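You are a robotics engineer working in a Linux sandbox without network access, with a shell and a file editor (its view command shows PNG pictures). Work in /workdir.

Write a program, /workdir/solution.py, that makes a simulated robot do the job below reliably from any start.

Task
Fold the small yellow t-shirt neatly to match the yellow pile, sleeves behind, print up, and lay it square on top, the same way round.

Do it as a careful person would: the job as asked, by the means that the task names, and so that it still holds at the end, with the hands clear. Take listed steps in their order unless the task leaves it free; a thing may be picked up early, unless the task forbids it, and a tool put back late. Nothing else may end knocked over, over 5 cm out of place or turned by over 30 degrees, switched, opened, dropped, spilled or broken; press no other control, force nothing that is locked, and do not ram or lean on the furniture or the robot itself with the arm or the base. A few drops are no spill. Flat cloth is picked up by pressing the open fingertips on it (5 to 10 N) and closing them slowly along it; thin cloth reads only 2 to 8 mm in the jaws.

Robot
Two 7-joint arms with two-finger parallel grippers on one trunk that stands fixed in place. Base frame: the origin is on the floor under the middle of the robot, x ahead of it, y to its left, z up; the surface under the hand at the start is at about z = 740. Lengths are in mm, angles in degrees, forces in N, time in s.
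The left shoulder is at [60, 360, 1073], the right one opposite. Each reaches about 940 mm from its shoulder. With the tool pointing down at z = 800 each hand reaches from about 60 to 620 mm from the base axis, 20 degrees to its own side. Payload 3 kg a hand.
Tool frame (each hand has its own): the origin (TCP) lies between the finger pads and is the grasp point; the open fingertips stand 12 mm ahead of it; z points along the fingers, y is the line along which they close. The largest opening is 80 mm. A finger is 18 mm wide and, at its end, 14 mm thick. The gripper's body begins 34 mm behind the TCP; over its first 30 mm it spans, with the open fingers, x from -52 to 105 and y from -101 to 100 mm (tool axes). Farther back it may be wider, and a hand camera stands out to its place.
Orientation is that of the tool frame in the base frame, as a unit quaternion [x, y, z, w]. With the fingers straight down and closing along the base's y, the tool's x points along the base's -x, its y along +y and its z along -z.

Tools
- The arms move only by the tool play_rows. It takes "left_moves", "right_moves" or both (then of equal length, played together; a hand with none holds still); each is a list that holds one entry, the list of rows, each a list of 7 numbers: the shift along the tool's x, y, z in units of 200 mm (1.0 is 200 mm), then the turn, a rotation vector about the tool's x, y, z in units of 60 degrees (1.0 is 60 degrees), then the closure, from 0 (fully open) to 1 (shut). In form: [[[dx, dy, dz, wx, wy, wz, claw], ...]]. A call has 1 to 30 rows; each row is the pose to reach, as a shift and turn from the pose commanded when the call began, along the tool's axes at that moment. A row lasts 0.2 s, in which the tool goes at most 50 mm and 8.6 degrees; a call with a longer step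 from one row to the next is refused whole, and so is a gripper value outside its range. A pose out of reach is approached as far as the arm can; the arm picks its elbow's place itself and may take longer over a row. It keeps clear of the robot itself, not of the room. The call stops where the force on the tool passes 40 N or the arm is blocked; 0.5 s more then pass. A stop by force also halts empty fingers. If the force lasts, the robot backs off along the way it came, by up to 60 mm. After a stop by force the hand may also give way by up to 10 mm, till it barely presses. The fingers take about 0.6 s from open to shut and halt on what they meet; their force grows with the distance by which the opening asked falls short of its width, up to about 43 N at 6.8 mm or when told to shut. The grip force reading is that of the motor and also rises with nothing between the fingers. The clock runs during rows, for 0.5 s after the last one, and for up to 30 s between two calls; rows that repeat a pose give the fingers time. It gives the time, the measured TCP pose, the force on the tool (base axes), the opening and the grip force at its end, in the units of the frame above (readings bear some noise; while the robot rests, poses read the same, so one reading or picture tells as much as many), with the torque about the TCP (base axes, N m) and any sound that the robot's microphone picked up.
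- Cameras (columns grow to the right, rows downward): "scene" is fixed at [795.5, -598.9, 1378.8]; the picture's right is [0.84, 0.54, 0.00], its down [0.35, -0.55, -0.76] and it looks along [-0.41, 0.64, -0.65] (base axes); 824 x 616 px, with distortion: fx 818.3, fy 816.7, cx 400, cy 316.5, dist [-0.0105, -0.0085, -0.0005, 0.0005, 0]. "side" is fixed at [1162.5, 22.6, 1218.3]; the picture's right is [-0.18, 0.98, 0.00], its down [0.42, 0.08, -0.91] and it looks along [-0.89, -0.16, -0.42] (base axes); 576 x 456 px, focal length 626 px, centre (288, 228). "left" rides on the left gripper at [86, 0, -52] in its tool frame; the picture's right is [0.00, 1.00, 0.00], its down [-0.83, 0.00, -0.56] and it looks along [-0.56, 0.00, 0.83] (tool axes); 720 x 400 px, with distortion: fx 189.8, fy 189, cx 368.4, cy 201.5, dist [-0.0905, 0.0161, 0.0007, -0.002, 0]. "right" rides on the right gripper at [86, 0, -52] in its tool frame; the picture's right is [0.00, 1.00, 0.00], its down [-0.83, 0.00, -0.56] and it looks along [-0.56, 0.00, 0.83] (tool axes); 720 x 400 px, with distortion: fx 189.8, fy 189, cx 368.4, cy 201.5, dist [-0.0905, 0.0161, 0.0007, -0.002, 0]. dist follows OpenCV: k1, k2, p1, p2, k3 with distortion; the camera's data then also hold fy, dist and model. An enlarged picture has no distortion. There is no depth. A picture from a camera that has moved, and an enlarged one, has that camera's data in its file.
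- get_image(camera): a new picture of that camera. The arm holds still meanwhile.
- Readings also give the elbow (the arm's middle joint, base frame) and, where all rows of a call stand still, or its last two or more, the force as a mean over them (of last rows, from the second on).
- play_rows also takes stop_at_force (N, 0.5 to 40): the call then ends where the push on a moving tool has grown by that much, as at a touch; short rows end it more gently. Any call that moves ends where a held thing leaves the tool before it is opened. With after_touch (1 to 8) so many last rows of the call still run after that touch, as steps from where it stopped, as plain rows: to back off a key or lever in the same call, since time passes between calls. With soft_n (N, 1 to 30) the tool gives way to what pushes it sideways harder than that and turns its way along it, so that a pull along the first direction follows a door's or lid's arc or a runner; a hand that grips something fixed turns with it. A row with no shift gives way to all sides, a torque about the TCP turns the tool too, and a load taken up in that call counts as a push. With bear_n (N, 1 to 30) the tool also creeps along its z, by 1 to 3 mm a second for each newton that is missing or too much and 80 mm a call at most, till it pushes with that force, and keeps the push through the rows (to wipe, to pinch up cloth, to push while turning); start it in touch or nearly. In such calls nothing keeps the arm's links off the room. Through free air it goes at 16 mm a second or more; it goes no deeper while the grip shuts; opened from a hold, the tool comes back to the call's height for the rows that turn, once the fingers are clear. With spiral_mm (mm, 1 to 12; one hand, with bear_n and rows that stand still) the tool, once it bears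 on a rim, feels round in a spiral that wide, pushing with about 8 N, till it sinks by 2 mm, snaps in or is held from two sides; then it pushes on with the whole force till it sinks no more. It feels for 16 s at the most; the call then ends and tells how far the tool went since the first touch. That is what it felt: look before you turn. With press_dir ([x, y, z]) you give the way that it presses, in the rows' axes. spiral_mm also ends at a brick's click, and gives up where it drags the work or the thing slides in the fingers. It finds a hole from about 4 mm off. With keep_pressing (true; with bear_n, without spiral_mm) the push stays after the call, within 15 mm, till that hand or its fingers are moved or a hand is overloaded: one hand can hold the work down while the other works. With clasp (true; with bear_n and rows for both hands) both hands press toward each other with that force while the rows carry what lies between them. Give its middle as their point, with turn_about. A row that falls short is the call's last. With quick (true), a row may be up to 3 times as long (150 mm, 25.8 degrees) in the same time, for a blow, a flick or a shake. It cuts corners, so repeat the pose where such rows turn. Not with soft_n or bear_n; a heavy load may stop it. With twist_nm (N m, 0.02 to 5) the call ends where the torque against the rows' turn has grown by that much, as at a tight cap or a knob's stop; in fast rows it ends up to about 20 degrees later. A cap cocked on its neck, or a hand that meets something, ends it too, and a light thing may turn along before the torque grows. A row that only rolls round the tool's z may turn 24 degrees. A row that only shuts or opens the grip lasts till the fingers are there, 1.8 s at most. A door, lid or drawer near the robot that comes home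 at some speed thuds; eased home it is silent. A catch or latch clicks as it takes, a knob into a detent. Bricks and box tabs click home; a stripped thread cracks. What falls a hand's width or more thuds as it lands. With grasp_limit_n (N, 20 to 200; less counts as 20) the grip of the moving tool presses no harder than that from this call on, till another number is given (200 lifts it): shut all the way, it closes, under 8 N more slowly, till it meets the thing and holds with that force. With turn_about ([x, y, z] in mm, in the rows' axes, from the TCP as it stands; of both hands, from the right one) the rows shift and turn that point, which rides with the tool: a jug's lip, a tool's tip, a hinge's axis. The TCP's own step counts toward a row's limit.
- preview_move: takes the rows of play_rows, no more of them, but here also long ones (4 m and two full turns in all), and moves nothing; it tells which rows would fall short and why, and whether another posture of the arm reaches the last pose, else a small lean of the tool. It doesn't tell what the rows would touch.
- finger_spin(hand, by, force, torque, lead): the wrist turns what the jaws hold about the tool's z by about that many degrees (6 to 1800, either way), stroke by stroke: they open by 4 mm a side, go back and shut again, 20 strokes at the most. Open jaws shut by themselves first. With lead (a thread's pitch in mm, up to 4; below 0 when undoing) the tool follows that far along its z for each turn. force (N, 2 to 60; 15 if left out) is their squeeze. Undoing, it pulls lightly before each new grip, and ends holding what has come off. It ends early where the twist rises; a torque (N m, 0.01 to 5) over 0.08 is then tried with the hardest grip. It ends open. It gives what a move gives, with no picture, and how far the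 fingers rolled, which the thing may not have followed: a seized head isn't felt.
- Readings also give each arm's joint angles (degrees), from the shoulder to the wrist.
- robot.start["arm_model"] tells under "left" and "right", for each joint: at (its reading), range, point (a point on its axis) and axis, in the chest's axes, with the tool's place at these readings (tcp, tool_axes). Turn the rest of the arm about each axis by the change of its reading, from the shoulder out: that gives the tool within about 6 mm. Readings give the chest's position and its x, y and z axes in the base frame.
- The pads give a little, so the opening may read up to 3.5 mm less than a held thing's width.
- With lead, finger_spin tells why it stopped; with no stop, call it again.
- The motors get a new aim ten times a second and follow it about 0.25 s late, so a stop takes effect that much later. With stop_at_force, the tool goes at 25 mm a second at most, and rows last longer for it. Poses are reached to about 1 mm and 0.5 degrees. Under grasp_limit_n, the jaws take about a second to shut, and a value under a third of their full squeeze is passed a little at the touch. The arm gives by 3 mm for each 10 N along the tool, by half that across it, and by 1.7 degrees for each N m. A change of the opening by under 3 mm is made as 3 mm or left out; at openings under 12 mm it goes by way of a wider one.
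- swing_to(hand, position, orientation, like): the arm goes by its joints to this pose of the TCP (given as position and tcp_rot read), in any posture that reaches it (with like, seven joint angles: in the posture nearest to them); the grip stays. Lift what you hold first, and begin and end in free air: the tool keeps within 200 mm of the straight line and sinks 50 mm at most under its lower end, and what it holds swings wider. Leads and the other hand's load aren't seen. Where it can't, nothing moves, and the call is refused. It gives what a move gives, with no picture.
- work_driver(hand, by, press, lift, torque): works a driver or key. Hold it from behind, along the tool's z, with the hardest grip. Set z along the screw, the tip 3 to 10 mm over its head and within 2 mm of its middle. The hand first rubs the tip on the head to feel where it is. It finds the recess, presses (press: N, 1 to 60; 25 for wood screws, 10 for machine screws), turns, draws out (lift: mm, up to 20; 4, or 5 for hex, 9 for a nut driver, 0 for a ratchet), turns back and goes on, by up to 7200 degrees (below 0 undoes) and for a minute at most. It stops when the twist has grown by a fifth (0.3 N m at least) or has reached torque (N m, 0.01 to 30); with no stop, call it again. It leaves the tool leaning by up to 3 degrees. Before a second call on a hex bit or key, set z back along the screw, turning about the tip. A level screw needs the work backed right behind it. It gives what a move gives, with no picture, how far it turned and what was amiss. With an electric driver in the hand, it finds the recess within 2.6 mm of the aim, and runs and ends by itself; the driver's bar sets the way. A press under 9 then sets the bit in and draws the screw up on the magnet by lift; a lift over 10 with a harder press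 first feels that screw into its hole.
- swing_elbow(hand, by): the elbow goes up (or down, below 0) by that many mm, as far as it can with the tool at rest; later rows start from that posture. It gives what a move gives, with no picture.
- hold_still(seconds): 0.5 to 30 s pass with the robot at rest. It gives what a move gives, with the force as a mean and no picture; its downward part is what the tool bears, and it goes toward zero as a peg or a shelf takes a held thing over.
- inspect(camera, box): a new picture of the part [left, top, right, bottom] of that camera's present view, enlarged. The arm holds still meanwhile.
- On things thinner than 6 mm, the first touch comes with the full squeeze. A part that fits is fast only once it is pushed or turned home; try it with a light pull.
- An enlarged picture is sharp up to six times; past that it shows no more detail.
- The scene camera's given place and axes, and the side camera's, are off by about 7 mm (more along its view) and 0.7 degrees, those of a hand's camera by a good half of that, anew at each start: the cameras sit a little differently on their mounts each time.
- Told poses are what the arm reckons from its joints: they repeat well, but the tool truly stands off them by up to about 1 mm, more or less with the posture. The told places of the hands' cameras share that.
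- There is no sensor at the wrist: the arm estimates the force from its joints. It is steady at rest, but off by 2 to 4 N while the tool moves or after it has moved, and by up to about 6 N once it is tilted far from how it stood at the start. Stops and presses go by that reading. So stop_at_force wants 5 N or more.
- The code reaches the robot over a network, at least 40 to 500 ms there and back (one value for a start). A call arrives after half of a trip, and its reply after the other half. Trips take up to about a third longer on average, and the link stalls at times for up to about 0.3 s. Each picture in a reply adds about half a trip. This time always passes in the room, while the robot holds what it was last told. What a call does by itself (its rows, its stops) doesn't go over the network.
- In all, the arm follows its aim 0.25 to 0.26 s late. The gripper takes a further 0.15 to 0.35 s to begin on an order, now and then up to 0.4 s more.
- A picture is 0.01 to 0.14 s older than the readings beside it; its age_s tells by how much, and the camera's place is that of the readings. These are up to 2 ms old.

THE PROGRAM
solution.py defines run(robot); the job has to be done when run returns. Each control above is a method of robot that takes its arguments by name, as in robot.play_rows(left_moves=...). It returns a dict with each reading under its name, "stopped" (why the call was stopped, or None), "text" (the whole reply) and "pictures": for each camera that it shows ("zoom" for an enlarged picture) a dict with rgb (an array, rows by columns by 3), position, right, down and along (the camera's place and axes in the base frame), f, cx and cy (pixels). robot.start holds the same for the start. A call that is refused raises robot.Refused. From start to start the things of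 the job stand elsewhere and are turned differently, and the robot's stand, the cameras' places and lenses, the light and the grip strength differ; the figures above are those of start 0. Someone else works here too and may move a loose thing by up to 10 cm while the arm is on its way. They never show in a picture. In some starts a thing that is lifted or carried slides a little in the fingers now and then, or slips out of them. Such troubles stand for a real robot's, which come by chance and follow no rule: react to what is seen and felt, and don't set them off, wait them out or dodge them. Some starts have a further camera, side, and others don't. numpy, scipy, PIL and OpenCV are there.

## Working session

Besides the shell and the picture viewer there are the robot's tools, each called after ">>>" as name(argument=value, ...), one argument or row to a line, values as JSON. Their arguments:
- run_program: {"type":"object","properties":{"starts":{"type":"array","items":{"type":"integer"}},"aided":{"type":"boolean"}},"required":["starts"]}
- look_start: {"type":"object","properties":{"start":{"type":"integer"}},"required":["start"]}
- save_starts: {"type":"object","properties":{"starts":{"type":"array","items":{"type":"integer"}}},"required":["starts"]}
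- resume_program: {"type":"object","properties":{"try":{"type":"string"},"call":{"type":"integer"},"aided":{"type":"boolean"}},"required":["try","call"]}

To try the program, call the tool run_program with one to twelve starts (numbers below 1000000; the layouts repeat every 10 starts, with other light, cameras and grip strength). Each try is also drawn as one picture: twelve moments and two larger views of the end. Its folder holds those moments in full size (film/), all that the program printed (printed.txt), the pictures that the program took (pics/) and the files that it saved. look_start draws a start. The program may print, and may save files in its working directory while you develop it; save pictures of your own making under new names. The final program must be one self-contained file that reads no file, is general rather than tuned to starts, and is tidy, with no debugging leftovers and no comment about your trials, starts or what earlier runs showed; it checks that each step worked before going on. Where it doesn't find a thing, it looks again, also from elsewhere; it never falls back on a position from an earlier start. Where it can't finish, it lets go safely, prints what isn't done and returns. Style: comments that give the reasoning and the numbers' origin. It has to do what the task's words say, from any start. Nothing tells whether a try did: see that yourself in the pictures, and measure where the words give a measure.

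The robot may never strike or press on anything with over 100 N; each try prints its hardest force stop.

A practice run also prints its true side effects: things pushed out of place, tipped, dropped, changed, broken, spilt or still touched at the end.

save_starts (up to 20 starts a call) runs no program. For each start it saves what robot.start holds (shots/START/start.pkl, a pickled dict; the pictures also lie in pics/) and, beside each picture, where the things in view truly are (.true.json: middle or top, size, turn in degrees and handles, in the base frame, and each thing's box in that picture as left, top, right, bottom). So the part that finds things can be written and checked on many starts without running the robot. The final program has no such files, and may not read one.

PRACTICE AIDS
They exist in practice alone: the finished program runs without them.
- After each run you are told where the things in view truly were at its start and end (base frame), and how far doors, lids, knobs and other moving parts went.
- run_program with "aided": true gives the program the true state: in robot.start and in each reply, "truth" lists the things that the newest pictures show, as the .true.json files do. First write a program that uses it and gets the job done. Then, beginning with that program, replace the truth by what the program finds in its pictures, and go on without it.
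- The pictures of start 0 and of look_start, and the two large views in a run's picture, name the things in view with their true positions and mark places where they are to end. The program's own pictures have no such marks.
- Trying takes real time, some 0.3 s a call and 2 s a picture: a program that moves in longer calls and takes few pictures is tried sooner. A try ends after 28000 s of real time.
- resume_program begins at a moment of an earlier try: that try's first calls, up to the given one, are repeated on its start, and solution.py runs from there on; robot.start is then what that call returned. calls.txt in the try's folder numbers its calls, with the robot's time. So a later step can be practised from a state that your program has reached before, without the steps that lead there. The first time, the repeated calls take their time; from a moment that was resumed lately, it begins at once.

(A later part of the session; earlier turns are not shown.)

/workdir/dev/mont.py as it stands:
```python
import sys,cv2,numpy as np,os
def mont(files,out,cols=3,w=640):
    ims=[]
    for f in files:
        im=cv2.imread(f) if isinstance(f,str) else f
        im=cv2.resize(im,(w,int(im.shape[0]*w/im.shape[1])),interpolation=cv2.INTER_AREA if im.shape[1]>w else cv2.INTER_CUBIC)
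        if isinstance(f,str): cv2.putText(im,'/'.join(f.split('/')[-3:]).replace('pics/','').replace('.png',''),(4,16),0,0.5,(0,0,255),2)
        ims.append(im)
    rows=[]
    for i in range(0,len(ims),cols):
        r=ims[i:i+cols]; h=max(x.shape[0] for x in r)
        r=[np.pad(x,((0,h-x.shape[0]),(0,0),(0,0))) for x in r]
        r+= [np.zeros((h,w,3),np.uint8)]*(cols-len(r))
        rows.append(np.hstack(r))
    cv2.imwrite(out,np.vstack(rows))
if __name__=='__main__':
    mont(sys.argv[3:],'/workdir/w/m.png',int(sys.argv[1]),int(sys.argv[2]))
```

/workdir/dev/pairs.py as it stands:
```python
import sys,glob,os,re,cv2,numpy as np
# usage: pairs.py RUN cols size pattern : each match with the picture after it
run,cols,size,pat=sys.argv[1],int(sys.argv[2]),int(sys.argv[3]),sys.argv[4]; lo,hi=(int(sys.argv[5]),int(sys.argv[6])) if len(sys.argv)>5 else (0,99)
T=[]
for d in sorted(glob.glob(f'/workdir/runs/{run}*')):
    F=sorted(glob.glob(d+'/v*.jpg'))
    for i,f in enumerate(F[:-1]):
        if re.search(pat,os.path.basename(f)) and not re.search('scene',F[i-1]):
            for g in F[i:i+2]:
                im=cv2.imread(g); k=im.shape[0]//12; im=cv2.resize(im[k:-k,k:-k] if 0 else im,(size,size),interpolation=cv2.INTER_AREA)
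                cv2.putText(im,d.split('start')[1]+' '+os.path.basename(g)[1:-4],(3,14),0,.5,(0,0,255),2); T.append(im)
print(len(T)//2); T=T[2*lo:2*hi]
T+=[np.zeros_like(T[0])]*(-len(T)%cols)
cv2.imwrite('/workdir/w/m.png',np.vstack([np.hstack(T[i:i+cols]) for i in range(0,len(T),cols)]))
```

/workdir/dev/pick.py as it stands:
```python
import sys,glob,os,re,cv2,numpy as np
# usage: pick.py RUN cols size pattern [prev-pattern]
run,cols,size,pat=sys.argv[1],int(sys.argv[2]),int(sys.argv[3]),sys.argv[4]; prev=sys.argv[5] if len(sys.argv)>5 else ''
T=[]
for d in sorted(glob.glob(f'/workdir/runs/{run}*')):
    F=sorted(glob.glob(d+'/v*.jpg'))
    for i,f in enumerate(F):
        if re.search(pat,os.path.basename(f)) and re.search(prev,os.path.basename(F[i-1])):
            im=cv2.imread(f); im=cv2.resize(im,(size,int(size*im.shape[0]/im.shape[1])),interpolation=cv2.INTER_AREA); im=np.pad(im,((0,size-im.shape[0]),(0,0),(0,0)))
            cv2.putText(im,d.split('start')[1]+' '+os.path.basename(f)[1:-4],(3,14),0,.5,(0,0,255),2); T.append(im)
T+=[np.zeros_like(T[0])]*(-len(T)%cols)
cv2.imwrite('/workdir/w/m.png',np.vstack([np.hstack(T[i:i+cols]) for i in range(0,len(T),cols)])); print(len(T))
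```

View /workdir/w/m.png

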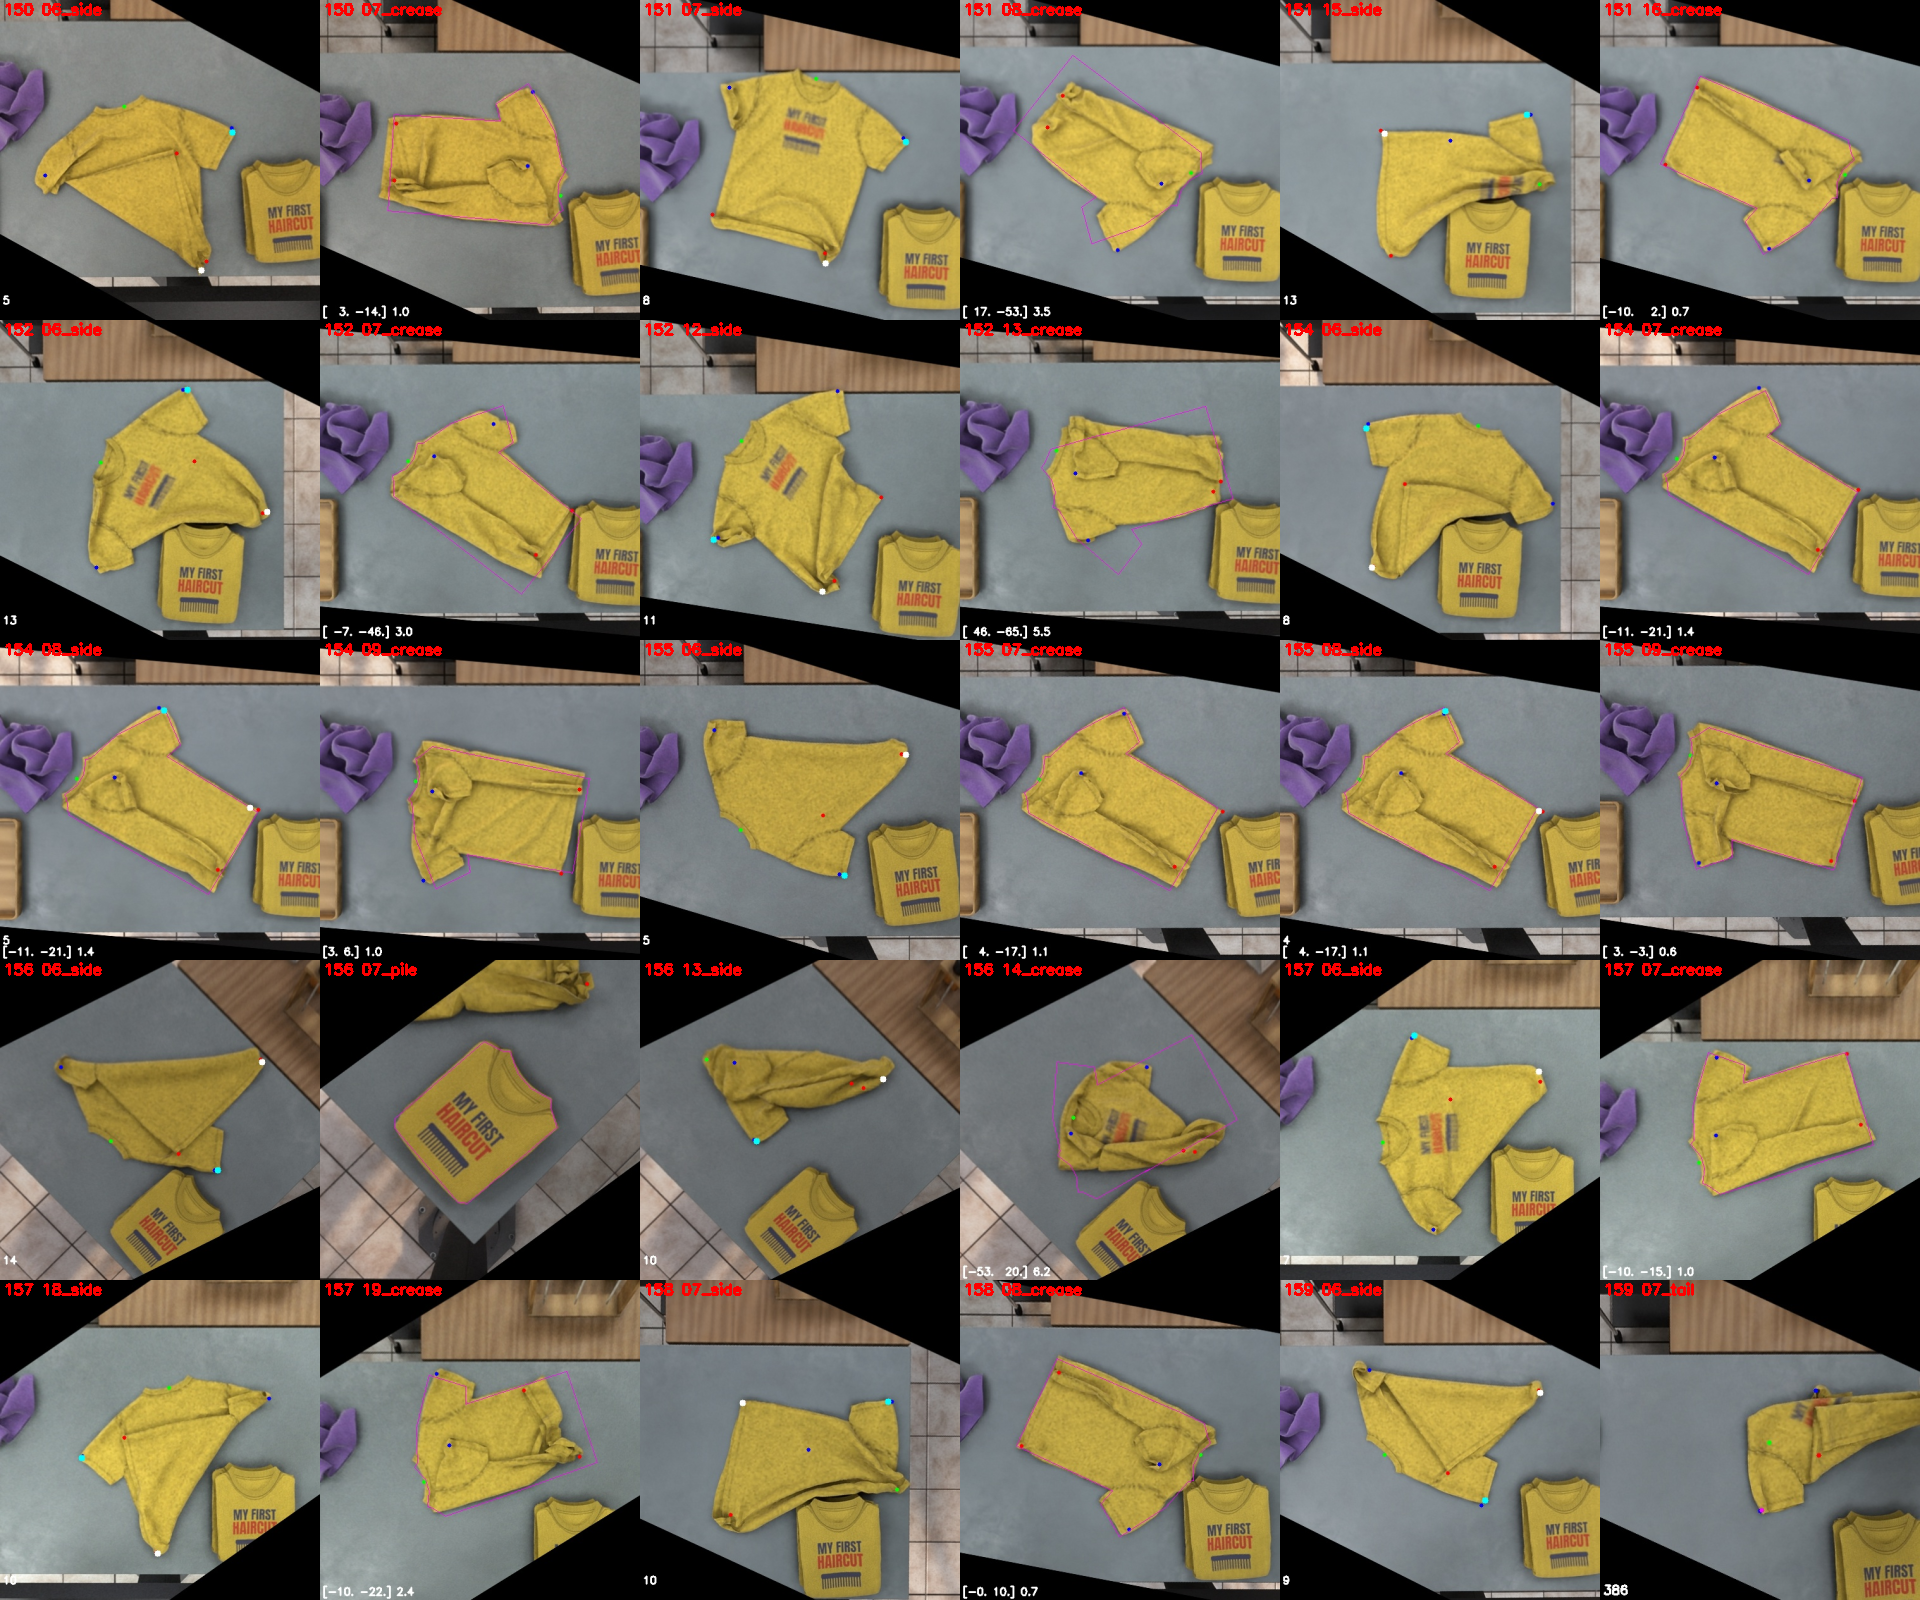

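```bash
cd /workdir && python3 dev/pairs.py 016 6 320 "_side" 15 24; grep -h -B8 "^lay side" runs/016_start160/log.txt | grep -E "^lay|w[0-9]\.|side" | cut -c1-190 | head -40
```

```text
24
  side [598.-74.j 267.-23.j] flaw 7.58 cost 0.94 left
  plans side left [np.float64(1.0)] [1.3]
  side [598.-74.j 267.-23.j] flaw 7.58 cost 1.0 right
  plans side right [np.float64(1.0)] [1.3]
  t=108.4 (1 rows) L [278.  -7. 756.] y9 w4.8 F[-2, 2, 8] j3 0 e18 R [589. -54. 756.] y9 w4.8 F[2, 1, 4] j3 30 e-100
  t=109.8 (1 rows) L [278.  -6. 769.] y9 w4.8 F[-3, -1, -2] j3 2 e20 R [588. -55. 769.] y9 w3.4 F[2, 1, 0] j3 30 e-99
lay side 1.32 right (522+148j) 82.0 1.0 start v -275.0 short 0
  side [746. +25.j 661.+354.j] flaw 5.85 cost 27489.27 left
  side [746. +25.j 661.+354.j] flaw 5.85 cost 9.16 right
  plans side right [np.float64(-1.0)] [1.2]
  t=150.4 (2 rows) L [645. 340. 755.] y-92 w3.1 F[-1, -1, 2] j3 -8 e-24 R [728.  32. 755.] y88 w3.1 F[3, 1, 4] j3 7 e-23
  t=151.4 (1 rows) L [645. 340. 769.] y-92 w3.1 F[-1, -1, 0] j3 -8 e-24 R [727.  32. 769.] y88 w3.1 F[2, 0, 0] j3 8 e-23
lay side 1.22 right (582+118j) 64.0 -1.0 start v -275.0 short 0
  side [323.+154.j 575.+367.j] flaw 6.26 cost 181.86 left
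  side [323.+154.j 575.+367.j] flaw 6.26 cost 5.16 right
  plans side right [np.float64(1.0)] [1.3]
  t=187.2 (2 rows) L [575. 348. 755.] y-122 w3.1 F[0, -2, -1] j3 -13 e-41 R [344. 148. 755.] y58 w3.1 F[3, -1, 6] j3 12 e-51
  t=188.1 (1 rows) L [575. 348. 769.] y-122 w3.1 F[-3, -2, -2] j3 -14 e-40 R [344. 148. 769.] y58 w3.1 F[3, 0, 0] j3 13 e-52
lay side 1.32 right (522+148j) 82.0 1.0 start v -275.0 short 0
  side [749. +40.j 643.+340.j] flaw 8.56 cost 23019.49 left
  side [749. +40.j 643.+340.j] flaw 8.56 cost 4.25 right
  plans side right [np.float64(-1.0)] [1.2]
  t=225.3 (2 rows) L [628. 326. 755.] y-89 w3.1 F[-2, -1, 0] j3 -19 e-63 R [730.  46. 755.] y91 w4.4 F[0, 0, 5] j3 12 e-30
  t=227.0 (1 rows) L [628. 326. 769.] y-89 w3.1 F[0, -2, -3] j3 -20 e-62 R [730.  47. 769.] y91 w4.4 F[2, -1, 0] j3 12 e-29
lay side 1.22 right (582+118j) 64.0 -1.0 start v -275.0 short 0
  side [438.+241.j 760.+320.j] flaw 6.24 cost 141416.57 left
  side [438.+241.j 760.+320.j] flaw 6.24 cost 0.76 right
  plans side right [np.float64(-1.0)] [1.2]
  t=372.8 (1 rows) L [752. 302. 756.] y23 w4.4 F[-1, -1, 0] j3 -10 e-23 R [453. 226. 755.] y31 w3.4 F[1, -1, 4] j3 7 e-23
  t=373.8 (1 rows) L [752. 302. 768.] y23 w4.4 F[-4, -1, -4] j3 -10 e-23 R [453. 225. 767.] y31 w3.4 F[1, -1, 0] j3 8 e-24
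lay side 1.22 right (582+118j) 64.0 -1.0 start v -275.0 short 0
```

View /workdir/w/m.png

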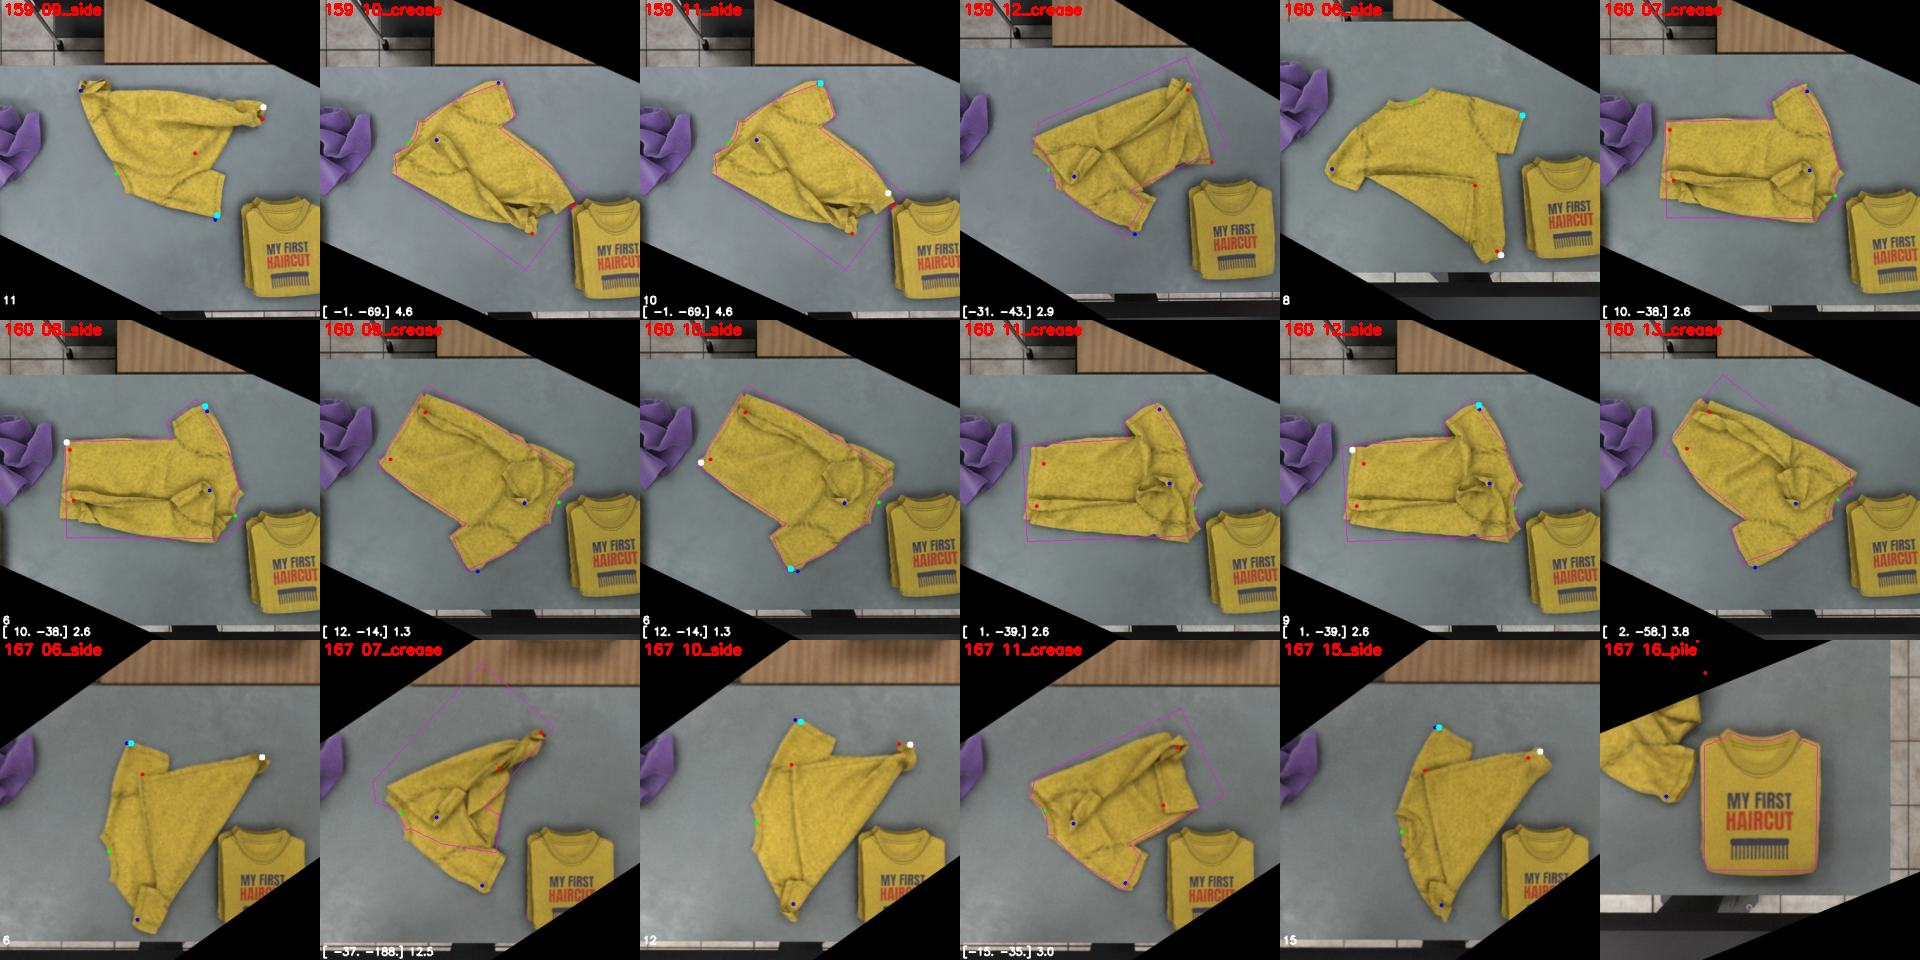

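```bash
cd /workdir && python3 dev/pick.py 016 5 380 "strip"; grep -E "^(STRIP|REDO|lay drape)" runs/016_*/log.txt | sed 's/runs.016_start//; s/.log.txt//' | cut -c1-290; grep -n -m1 -B9 -A8 "MISHAP" runs/016_start152/log.txt | cut -c1-260;  grep -n -m1 -B9 -A12 "MISHAP" runs/016_start154/log.txt | cut -c1-260
```

```text
10
150:lay drape 0.71 right (456-8j) 130.0 1.0 start v -250.0 short 0
150:STRIP (-3.05+8.1j) 5.52 slant -2.16 ends [ -2.3 408.2] sides [[-80.0, -86.0, -85.0, -88.0, -82.0, -67.0], [88.0, 86.0, 83.0, 80.0, 83.0, 78.0]] excess [ -2.   3.   2.   4.   5. -12.] flaws [0.3 0.1 0.1 0.2 0.2]
151:lay drape 3.49 right (780+142j) 100.0 -1.0 start v -250.0 short 0
154:lay drape 4.83 left (606+178j) -142.0 1.0 start v -250.0 short 0
154:STRIP (-30.39-10.6j) 3.03 slant 3.63 ends [  7.1 417.7] sides [[-70.0, -72.0, -72.0, -74.0, -71.0, -69.0], [103.0, 102.0, 105.0, 97.0, 100.0, 100.0]] excess [ 3.  5. 11.  8. 11. 12.] flaws [ 0.7 -0.2  1.1  0.4  0.5]
154:REDO 0 [ 50.+70.4j 382.+68.9j]
154:lay drape 4.36 left (486+442j) -154.0 -1.0 start v -250.0 short 0
154:STRIP (1.16+9.23j) -3.17 slant 2.27 ends [  2.5 418.1] sides [[-98.0, -101.0, -100.0, -99.0, -100.0, -96.0], [72.0, 72.0, 73.0, 73.0, 71.0, 79.0]] excess [-0.  5.  7.  9. 11. 17.] flaws [1.  0.  0.9 0.3 0.5]
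155:lay drape 1.68 left (606+184j) -128.0 1.0 start v -250.0 short 0
155:STRIP (-11.06-4.5j) 2.28 slant 1.82 ends [ -2.7 422.6] sides [[-75.0, -79.0, -81.0, -81.0, -80.0, -75.0], [98.0, 101.0, 98.0, 99.0, 99.0, 98.0]] excess [ 3. 12. 13. 17. 19. 16.] flaws [ 1.1 -0.2  0.7  0.2  0.7]
155:REDO 0 [ 50.+76.6j 382.+74.8j]
155:lay drape 1.75 left (510+394j) -156.0 -1.0 start v -250.0 short 0
155:STRIP (3.35+2.54j) -2.12 slant 0.47 ends [ -4.  420.3] sides [[-95.0, -93.0, -98.0, -97.0, -94.0, -90.0], [76.0, 78.0, 78.0, 80.0, 75.0, 75.0]] excess [ 1.  2. 10. 13.  9.  9.] flaws [ 0.7 -0.   0.6  0.1  0.6]
157:lay drape 0.82 left (522+232j) -168.0 -1.0 start v -250.0 short 0
157:STRIP (-8.16+2.64j) -3.17 slant 3.52 ends [ -6.5 409.7] sides [[-76.0, -81.0, -81.0, -85.0, -85.0, -82.0], [84.0, 84.0, 82.0, 85.0, 87.0, 77.0]] excess [-10.  -4.  -3.   7.  12.   3.] flaws [0.7 0.6 0.1 0.4 0.3]
158:lay drape 4.29 right (810+94j) 100.0 -1.0 start v -250.0 short 0
158:STRIP (-15.14-4.86j) -1.87 slant 7.91 ends [  3.2 423.2] sides [[-77.0, -82.0, -86.0, -86.0, -83.0, -83.0], [92.0, 102.0, 100.0, 101.0, 101.0, 102.0]] excess [-1. 15. 19. 24. 24. 28.] flaws [1.6 0.1 0.6 0.9 0.7]
158:REDO 0 [ 50.+78.5j 382.+82.9j]
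158:lay drape 2.43 right (498+34j) 110.0 1.0 start v -250.0 short 0
158:STRIP (-3.66+1.18j) 2.4 slant -10.69 ends [ -5.6 409.6] sides [[-91.0, -97.0, -100.0, -99.0, -92.0, -81.0], [85.0, 86.0, 84.0, 80.0, 80.0, 76.0]] excess [ 6. 15. 17. 16. 11.  0.] flaws [ 1.  -0.3  0.4  1.2  0.3]
140-  t=288.9 (1 rows) R [646. 164. 756.] y47 w4.8 F[-2, 0, 6] j3 1 e-2
141-  t=289.9 (1 rows) R [646. 162. 769.] y47 w4.8 F[-1, -1, -1] j3 1 e-2
142-  plans ends left [1, -1] [8.2, 5.4, 10.5, 7.8]
143-lay ends 5.38 left (456+52j) -70.0 -1 start v -340.0 short 0
144-  t=298.3 (30 rows) L [398. 259. 777.] y16 w3.1 F[1, 2, 1] j3 62 e184 R [ 545. -144.  778.] y33 w4.8 F[-1, 1, 0] j3 -2 e7
145-   MISS left 108.6 [354.6+242.8j 150.   +0.j   15.9  +0.j    0.   +0.j   44.   +0.j ]
146-   MISS right 79.12 [501. -159.3j 150.   +0.j   32.5  +0.j    0.   +0.j   44.   +0.j ]
147-  t=300.3 (7 rows) L [354. 242. 781.] y16 w44.2 F[2, 0, 0] j3 73 e249 R [ 500. -160.  811.] y33 w43.8 F[-2, 0, 0] j3 -3 e7
148-   TEXT ["left hand out of reach, approached as far as the arm can: row 5 (row 5: the arm would meet the robot's body; short by 29.0 mm and 6.0 degrees)", "left joints allow a turn about the tool's z of: [330.0, 0.0]", "right joints allow a turn about the 
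149:MISHAP the left arm fell short
150-   MISS right 354.98 [538.8-97.8j 445.1 +0.j   28.7 +0.j  -14.9 -8.2j  80.  +0.j ]
151-   MISS left 108.7 [353.9+242.4j 150.   +0.j   15.7  +0.j   13.   +8.1j  44.2  +0.j ]
152-  t=301.1 (10 rows) R [ 500. -160.  838.] y33 w43.8 F[0, -1, -1] j3 -4 e6 L [354. 243. 781.] y16 w44.2 F[2, 0, 0] j3 73 e248
153-   TEXT ["left hand out of reach, approached as far as the arm can: row 1 (row 1: the arm would meet the robot's body; short by 36.0 mm and 6.0 degrees)", "left joints allow a turn about the tool's z of: [330.0, 0.0]", "right joints allow a turn about the 
154-MISHAP the right arm fell short
155-   MISS right 635.29 [318.1-728.6j 330.   +0.j  -55.   +0.j    0.   +0.j   43.8  +0.j ]
156-   MISS left 108.7 [354.1+242.7j 150.   +0.j   15.7  +0.j   13.   +8.1j  44.2  +0.j ]
157-  t=301.9 (22 rows) R [ 500. -159.  855.] y33 w43.8 F[0, 0, -2] j3 -4 e5 L [354. 243. 781.] y16 w44.2 F[2, 0, 0] j3 73 e249
102-  t=228.5 swing right [572.0, 244.3, 889.9] [38.8, 55.1, 13.2, 63.7, 5.0, 56.2, -71.7] None
103-  t=231.8 (8 rows) L [514. 367. 759.] y-65 w49.7 F[0, -1, 5] j3 25 e59 R [573. 244. 759.] y115 w50.4 F[-1, 0, 2] j3 13 e-39
104-  t=237.4 (1 rows) L [514. 367. 759.] y-65 w7.3 F[1, -1, 5] j3 25 e61 R [573. 244. 759.] y115 w6.5 F[1, 1, 3] j3 13 e-39
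105-  t=238.4 (1 rows) L [514. 367. 772.] y-65 w7.0 F[-1, -1, 0] j3 25 e56 R [572. 244. 771.] y115 w6.2 F[0, 1, -1] j3 13 e-40
106-  t=243.1 (20 rows) L [ 514.   64. 1045.] y-93 w6.8 F[0, 0, -1] j3 46 e-10 R [ 508.  -71. 1044.] y87 w6.2 F[0, 0, -1] j3 11 e2
107-   MISS left 101.24 [284.6+77.3j 192.  +0.j  -93.2 +0.j   -0.9-16.j   45.  +0.j ]
108-   MISS right 102.98 [276.9-58.6j 192.  +0.j   86.8 +0.j    0.9+16.j   45.  +0.j ]
109-  t=248.0 (23 rows) L [332.  75. 842.] y-93 w6.8 F[1, -1, 1] j3 70 e40 R [327. -62. 842.] y87 w6.2 F[2, 2, 0] j3 25 e0
110-   TEXT ["left joints allow a turn about the tool's z of: [200.0, 0.0]", "right joints allow a turn about the tool's z of: [210.0, -120.0]", 'stops so far: 1', 'stopped in row 17 (left hand): the arm was blocked (arm near the other arm); the commanded pose
111:MISHAP stopped in row 17 (left hand): the arm was blocked (arm near the other arm); the commanded pose is now the measured one
112-  t=252.0 (4 rows) L [332.  75. 891.] y-93 w69.9 F[2, 1, -1] j3 94 e166
113-  t=254.0 (4 rows) R [327. -63. 890.] y87 w69.9 F[1, 1, -1] j3 23 e17
114-  t=257.4 swing right [317.6, -729.2, 1069.6] [-54.6, -16.5, -0.5, 136.8, -0.2, 59.8, 0.1] None
115-  t=260.9 swing left [317.5, 728.3, 1070.0] [-56.2, -16.9, 1.1, 137.2, 0.4, 59.4, -0.4] None
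116-  t=265.8 (19 rows) L [ 548.  372. 1186.] y1 w79.8 F[1, 1, -1] j3 26 e-5 R [ 538.  -97. 1185.] y29 w80.1 F[-1, 1, -2] j3 46 e-33
117-  t=268.6 swing right [675.5, -158.0, 1210.9] [19.5, 15.7, -1.6, 77.7, 0.3, 84.7, -0.3] None
118-  t=270.1 (4 rows) R [ 675. -158. 1211.] y18 w80.1 F[0, 0, -1] j3 -2 e1 L [ 705.  370. 1206.] y1 w79.8 F[1, 1, 1] j3 27 e28
119-survey [14.  11.9 67.1  inf]
120-  t=275.6 (15 rows) R [ 316. -728. 1070.] y-55 w80.1 F[0, 0, -1] j3 -36 e-70 L [ 445.  -42. 1068.] y-46 w79.8 F[-1, 0, 0] j3 50 e59
121-   truth {'top_z': 821.0, 'own_corners': [[481.0, 108.0, 767.0], [493.0, -65.0, 789.0], [454.0, 32.0, 789.0], [444.0, 10.0, 787.0]], 'lies_open': 0.3, 'neck': [503.0, -10.0, 782.0]}
122-pile (400.4-5.09j) 178.45 14.29 42
123-MISHAP the pile is not to be seen
```

View /workdir/w/m.png

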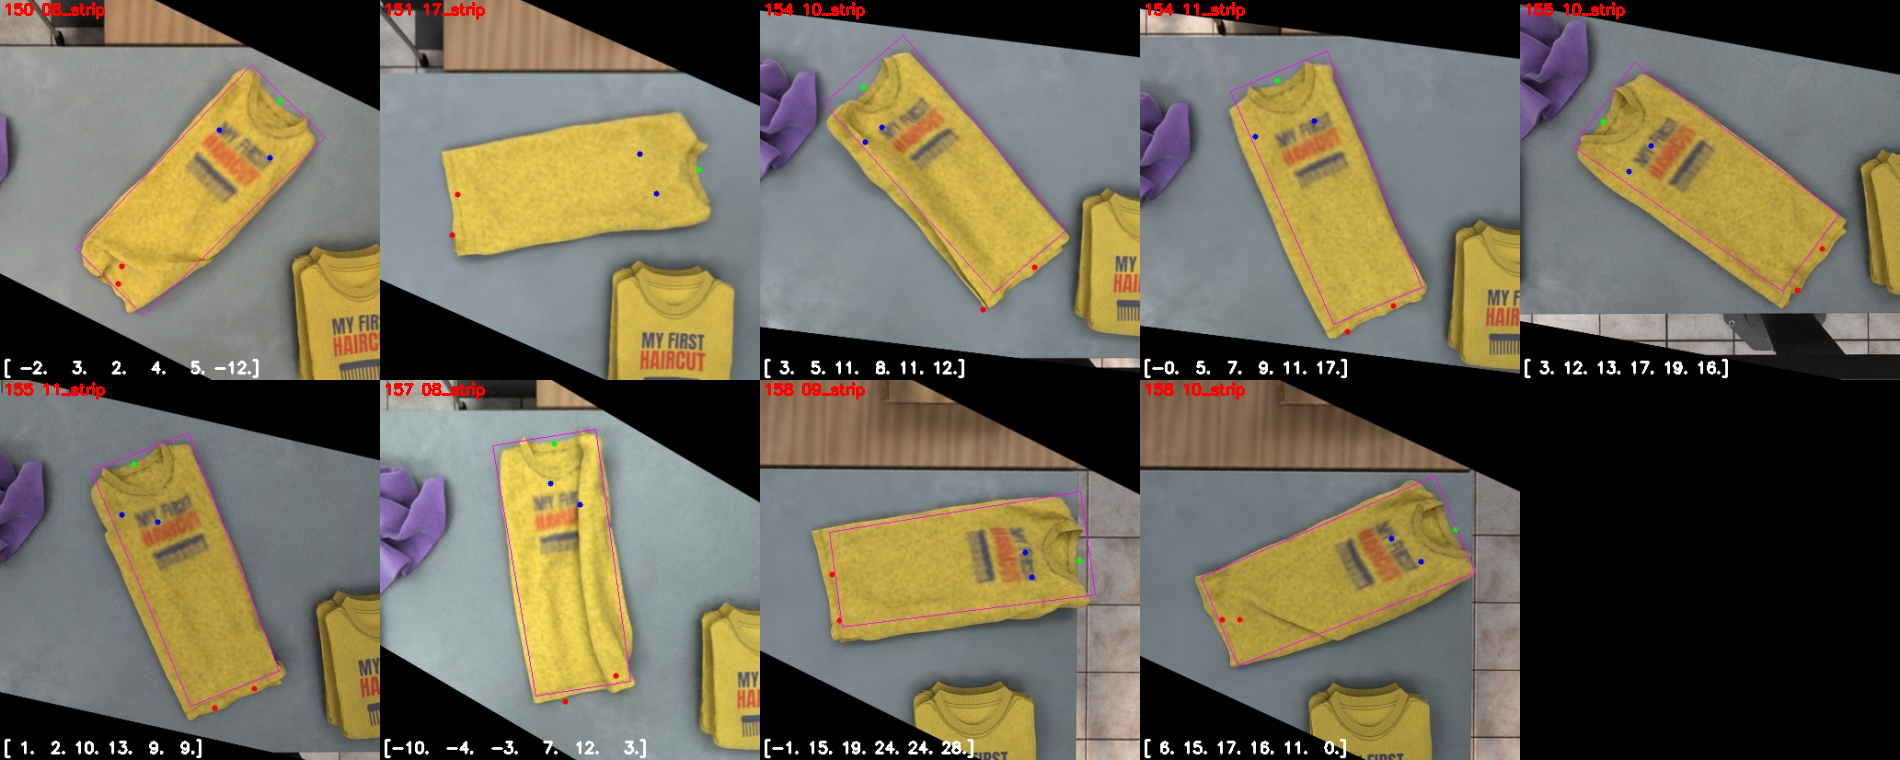

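```bash
cd /workdir && python3 dev/pairs.py 016 6 320 "_hem" 0 9; cp w/m.png w/m1.png; python3 dev/pick.py "016_start15[36]" 8 240 "corner|side|hem|room"
```

```text
5
16
```

View /workdir/w/m1.png

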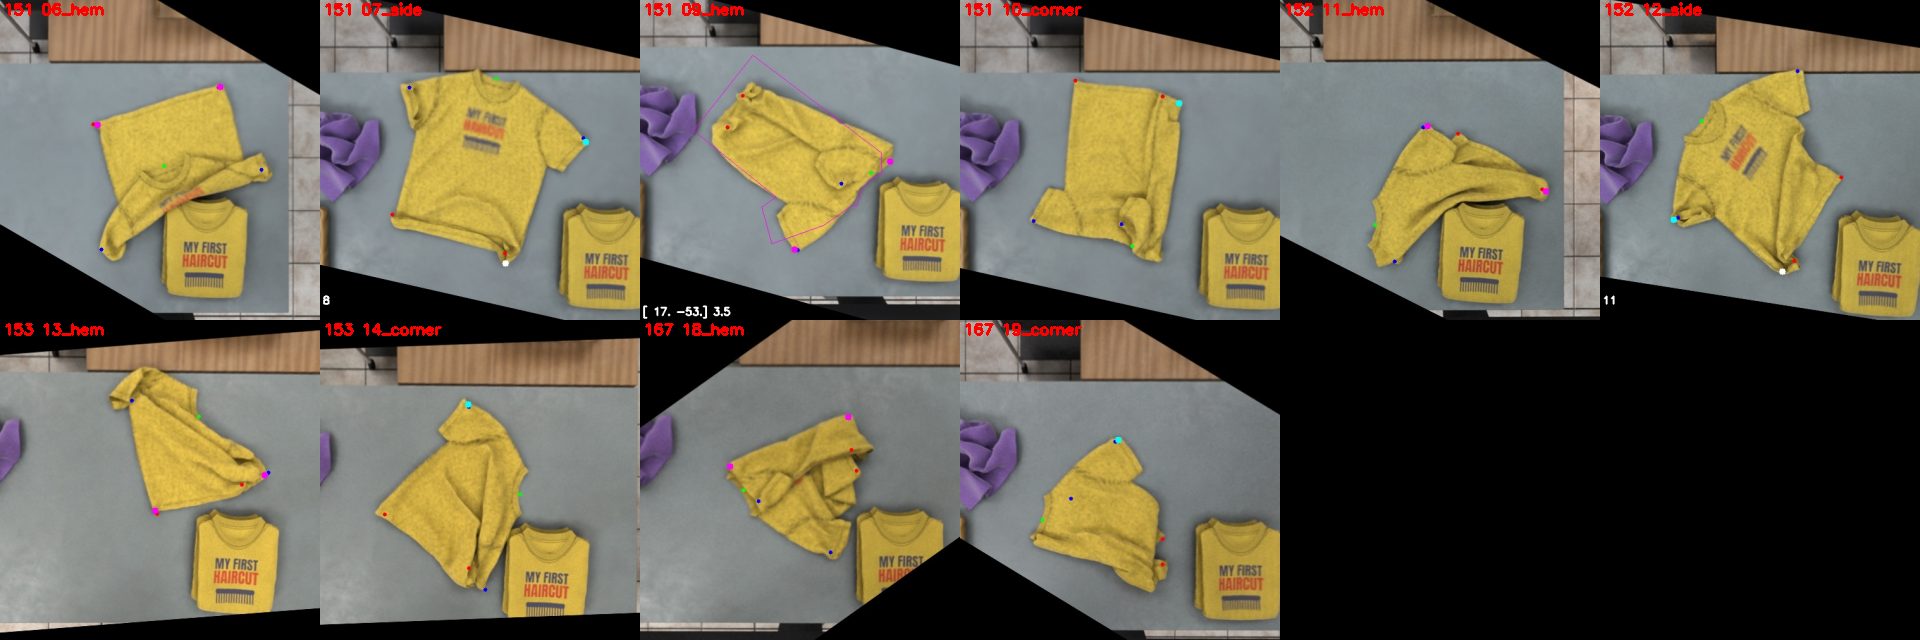

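View /workdir/w/m.png

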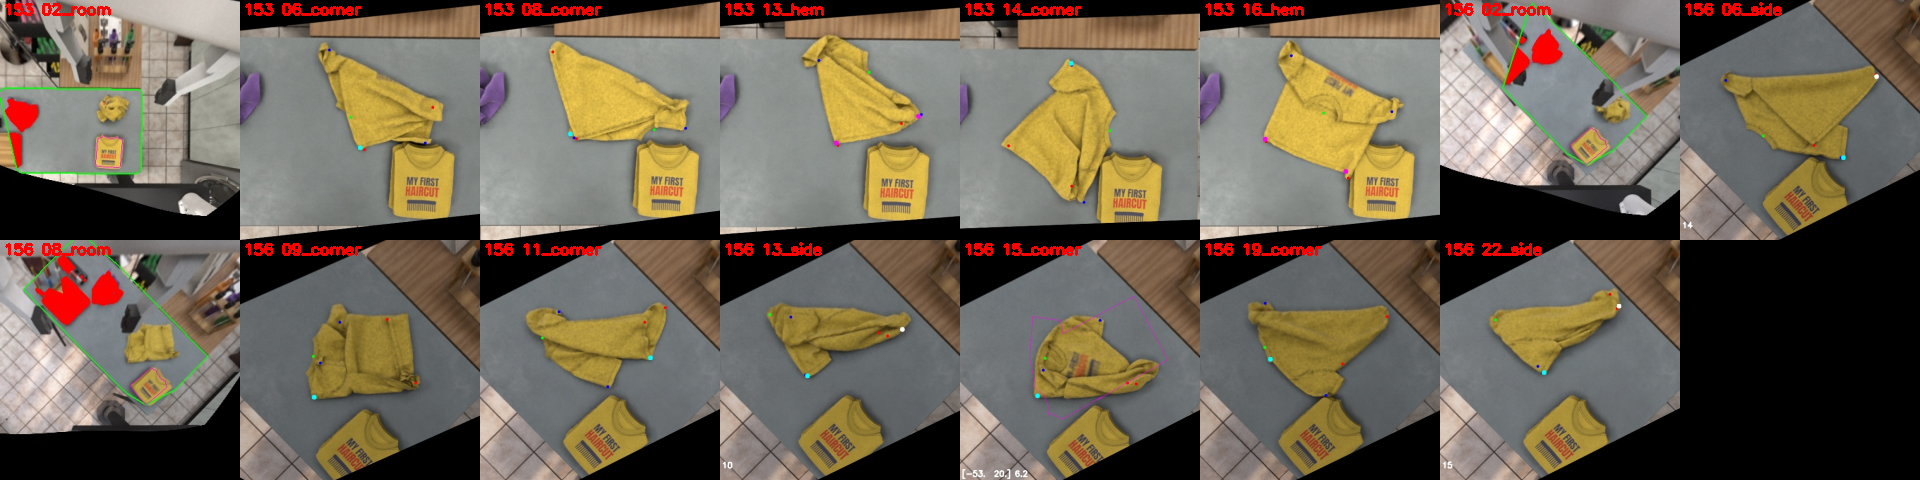

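```bash
cd /workdir && grep -l "swing_elbow" runs/*/solution.py | head; grep -h -i "elbow" runs/*start10[0-8]/calls.txt | head -5; python3 dev/mont.py 3 600 runs/016_start167/v0[67]* runs/016_start167/v11* runs/016_start160/v1[01]* runs/016_start151/v07*; sed -n 28,62p runs/016_start167/log.txt | cut -c1-220
```

```text
runs/012_start100/solution.py
runs/012_start101/solution.py
runs/012_start102/solution.py
runs/012_start103/solution.py
runs/012_start104/solution.py
runs/012_start105/solution.py
runs/012_start106/solution.py
runs/012_start107/solution.py
runs/012_start108/solution.py
5 13.3 s swing_elbow
9 22.9 s swing_elbow
13 32.3 s swing_elbow
17 41.8 s swing_elbow
5 19.5 s swing_elbow
TAIL 1 452.5
  t=58.0 swing right [344.6, 9.7, 890.0] [49.6, 4.6, 2.8, 144.1, -0.5, 31.1, -58.0] None
  t=60.3 (8 rows) R [344.  10. 755.] y111 w60.5 F[1, -2, 5] j3 0 e-2
  t=62.4 (1 rows) R [345.  10. 755.] y111 w2.9 F[1, 2, 5] j3 0 e-3
  t=63.3 (1 rows) R [344.   9. 768.] y111 w2.9 F[0, 0, -1] j3 1 e-3
  plans ends left [1, -1] [1.7, 0.8]
lay ends 0.82 left (462-122j) -36.0 -1 start v -340.0 short 0
  t=71.3 (30 rows) L [444. 220. 991.] y53 w3.6 F[1, -2, 0] j3 10 e-18 R [795. -34. 988.] y238 w2.9 F[-1, 0, 0] j3 -5 e5
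  t=77.4 (18 rows) L [269. -20. 890.] y53 w43.6 F[0, 0, 1] j3 -44 e-0 R [ 620. -274.  890.] y238 w43.6 F[0, 0, 1] j3 31 e-55
  t=83.6 swing left [318.0, 728.3, 1070.2] [-54.8, -16.7, -0.2, 136.9, 0.1, 59.7, 0.0] None
  t=89.5 swing right [572.4, 9.7, 1189.5] [34.4, 25.5, 1.9, 63.7, -0.6, 104.0, 0.3] None
  t=90.9 (1 rows) L [ 318.  728. 1070.] y55 w43.6 F[-1, 0, 0] j3 -0 e1 R [ 572.   10. 1190.] y36 w79.6 F[1, -1, 0] j3 2 e-2
   truth {'top_z': 773.0, 'own_corners': [[640.0, -254.0, 759.0], [604.0, 29.0, 750.0], [258.0, 41.0, 745.0], [677.0, 67.0, 748.0]], 'lies_open': 0.6, 'neck': [420.0, 109.0, 742.0]}
   bay [677. +57.j 644.-254.j] flaw 6.13
  side [677. +57.j 644.-254.j] flaw 6.13 cost 0.08 left
  plans side left [np.float64(1.0)] [1.3]
  side [677. +57.j 644.-254.j] flaw 6.13 cost 52579.07 right
  t=94.5 (9 rows) R [ 628. -240.  891.] y102 w47.9 F[0, 0, 2] j3 3 e-11 L [ 318.  729. 1070.] y55 w43.6 F[1, -3, 0] j3 -0 e1
  t=98.4 swing left [658.5, 50.0, 890.7] [24.2, 31.7, 2.4, 102.7, 7.8, 40.9, -57.8] None
  t=100.7 (8 rows) R [ 629. -242.  756.] y102 w47.9 F[-1, 0, 3] j3 3 e-13 L [658.  50. 756.] y-78 w47.5 F[-1, 0, 6] j3 4 e15
  t=102.8 (1 rows) L [658.  50. 755.] y-78 w3.6 F[-1, -2, 5] j3 4 e14 R [ 628. -242.  756.] y102 w4.7 F[-1, 0, 3] j3 3 e-13
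  t=104.5 (1 rows) L [658.  50. 768.] y-78 w3.6 F[-1, -1, 2] j3 4 e14 R [ 629. -242.  770.] y102 w4.7 F[-1, -1, -2] j3 3 e-13
lay side 1.27 left (594-26j) -66.0 1.0 start v -275.0 short 0
  t=111.9 (30 rows) L [565.  90. 925.] y-49 w3.6 F[0, -2, 0] j3 -0 e-1 R [ 683. -177.  828.] y131 w4.3 F[2, 0, 0] j3 -2 e7
  t=119.8 (30 rows) L [479.  52. 850.] y-32 w43.6 F[-2, -2, 0] j3 -11 e-18 R [ 679. -180.  851.] y148 w44.3 F[0, 1, 0] j3 3 e-9
  t=120.9 (1 rows) L [479.  52. 889.] y-32 w43.6 F[0, -2, 1] j3 -6 e-8 R [ 678. -179.  891.] y148 w44.3 F[1, -1, 0] j3 3 e-7
  t=126.1 (22 rows) L [ 319.  728. 1071.] y55 w43.6 F[0, -2, 0] j3 -46 e98 R [ 584.  -11. 1188.] y34 w79.9 F[1, -1, 1] j3 -5 e5
   truth {'top_z': 787.0, 'own_corners': [[705.0, -180.0, 755.0], [622.0, -81.0, 750.0], [343.0, -41.0, 752.0], [504.0, 67.0, 755.0]], 'lies_open': 0.46, 'neck': [515.0, 153.0, 742.0]}
CREASE at (-26.15+90.63j) 24.27 offset [ -37.3 -187.5] flaws [ 2.5  1.2  7.3 12.5  7.5  0.6] sleeve 66.26198 end 366.28 [  41.3   21.1   -1.7  -26.8  -54.   -84.7 -118.5] 
   bay [704.-182.j 333. -58.j] flaw 38.97
corner left (328.76-47.2j)
  t=132.4 (21 rows) R [ 316. -728. 1073.] y-55 w79.9 F[0, 0, 1] j3 -48 e-109 L [ 319.  728. 1071.] y55 w43.6 F[-2, -2, 2] j3 -46 e97
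  t=135.6 swing left [350.1, -42.2, 890.1] [61.9, 8.6, -7.5, 138.3, 2.0, 33.1, -24.5] None
   MISS right 4.49 [318.1-728.6j 330.   +0.j  -55.   +0.j    0.   +0.j   80.   +0.j ]
  t=137.9 (8 rows) R [ 316. -728. 1074.] y-55 w79.9 F[0, 0, 1] j3 -48 e-109 L [351. -42. 754.] y-77 w60.5 F[-1, 0, 6] j3 -5 e-17
```

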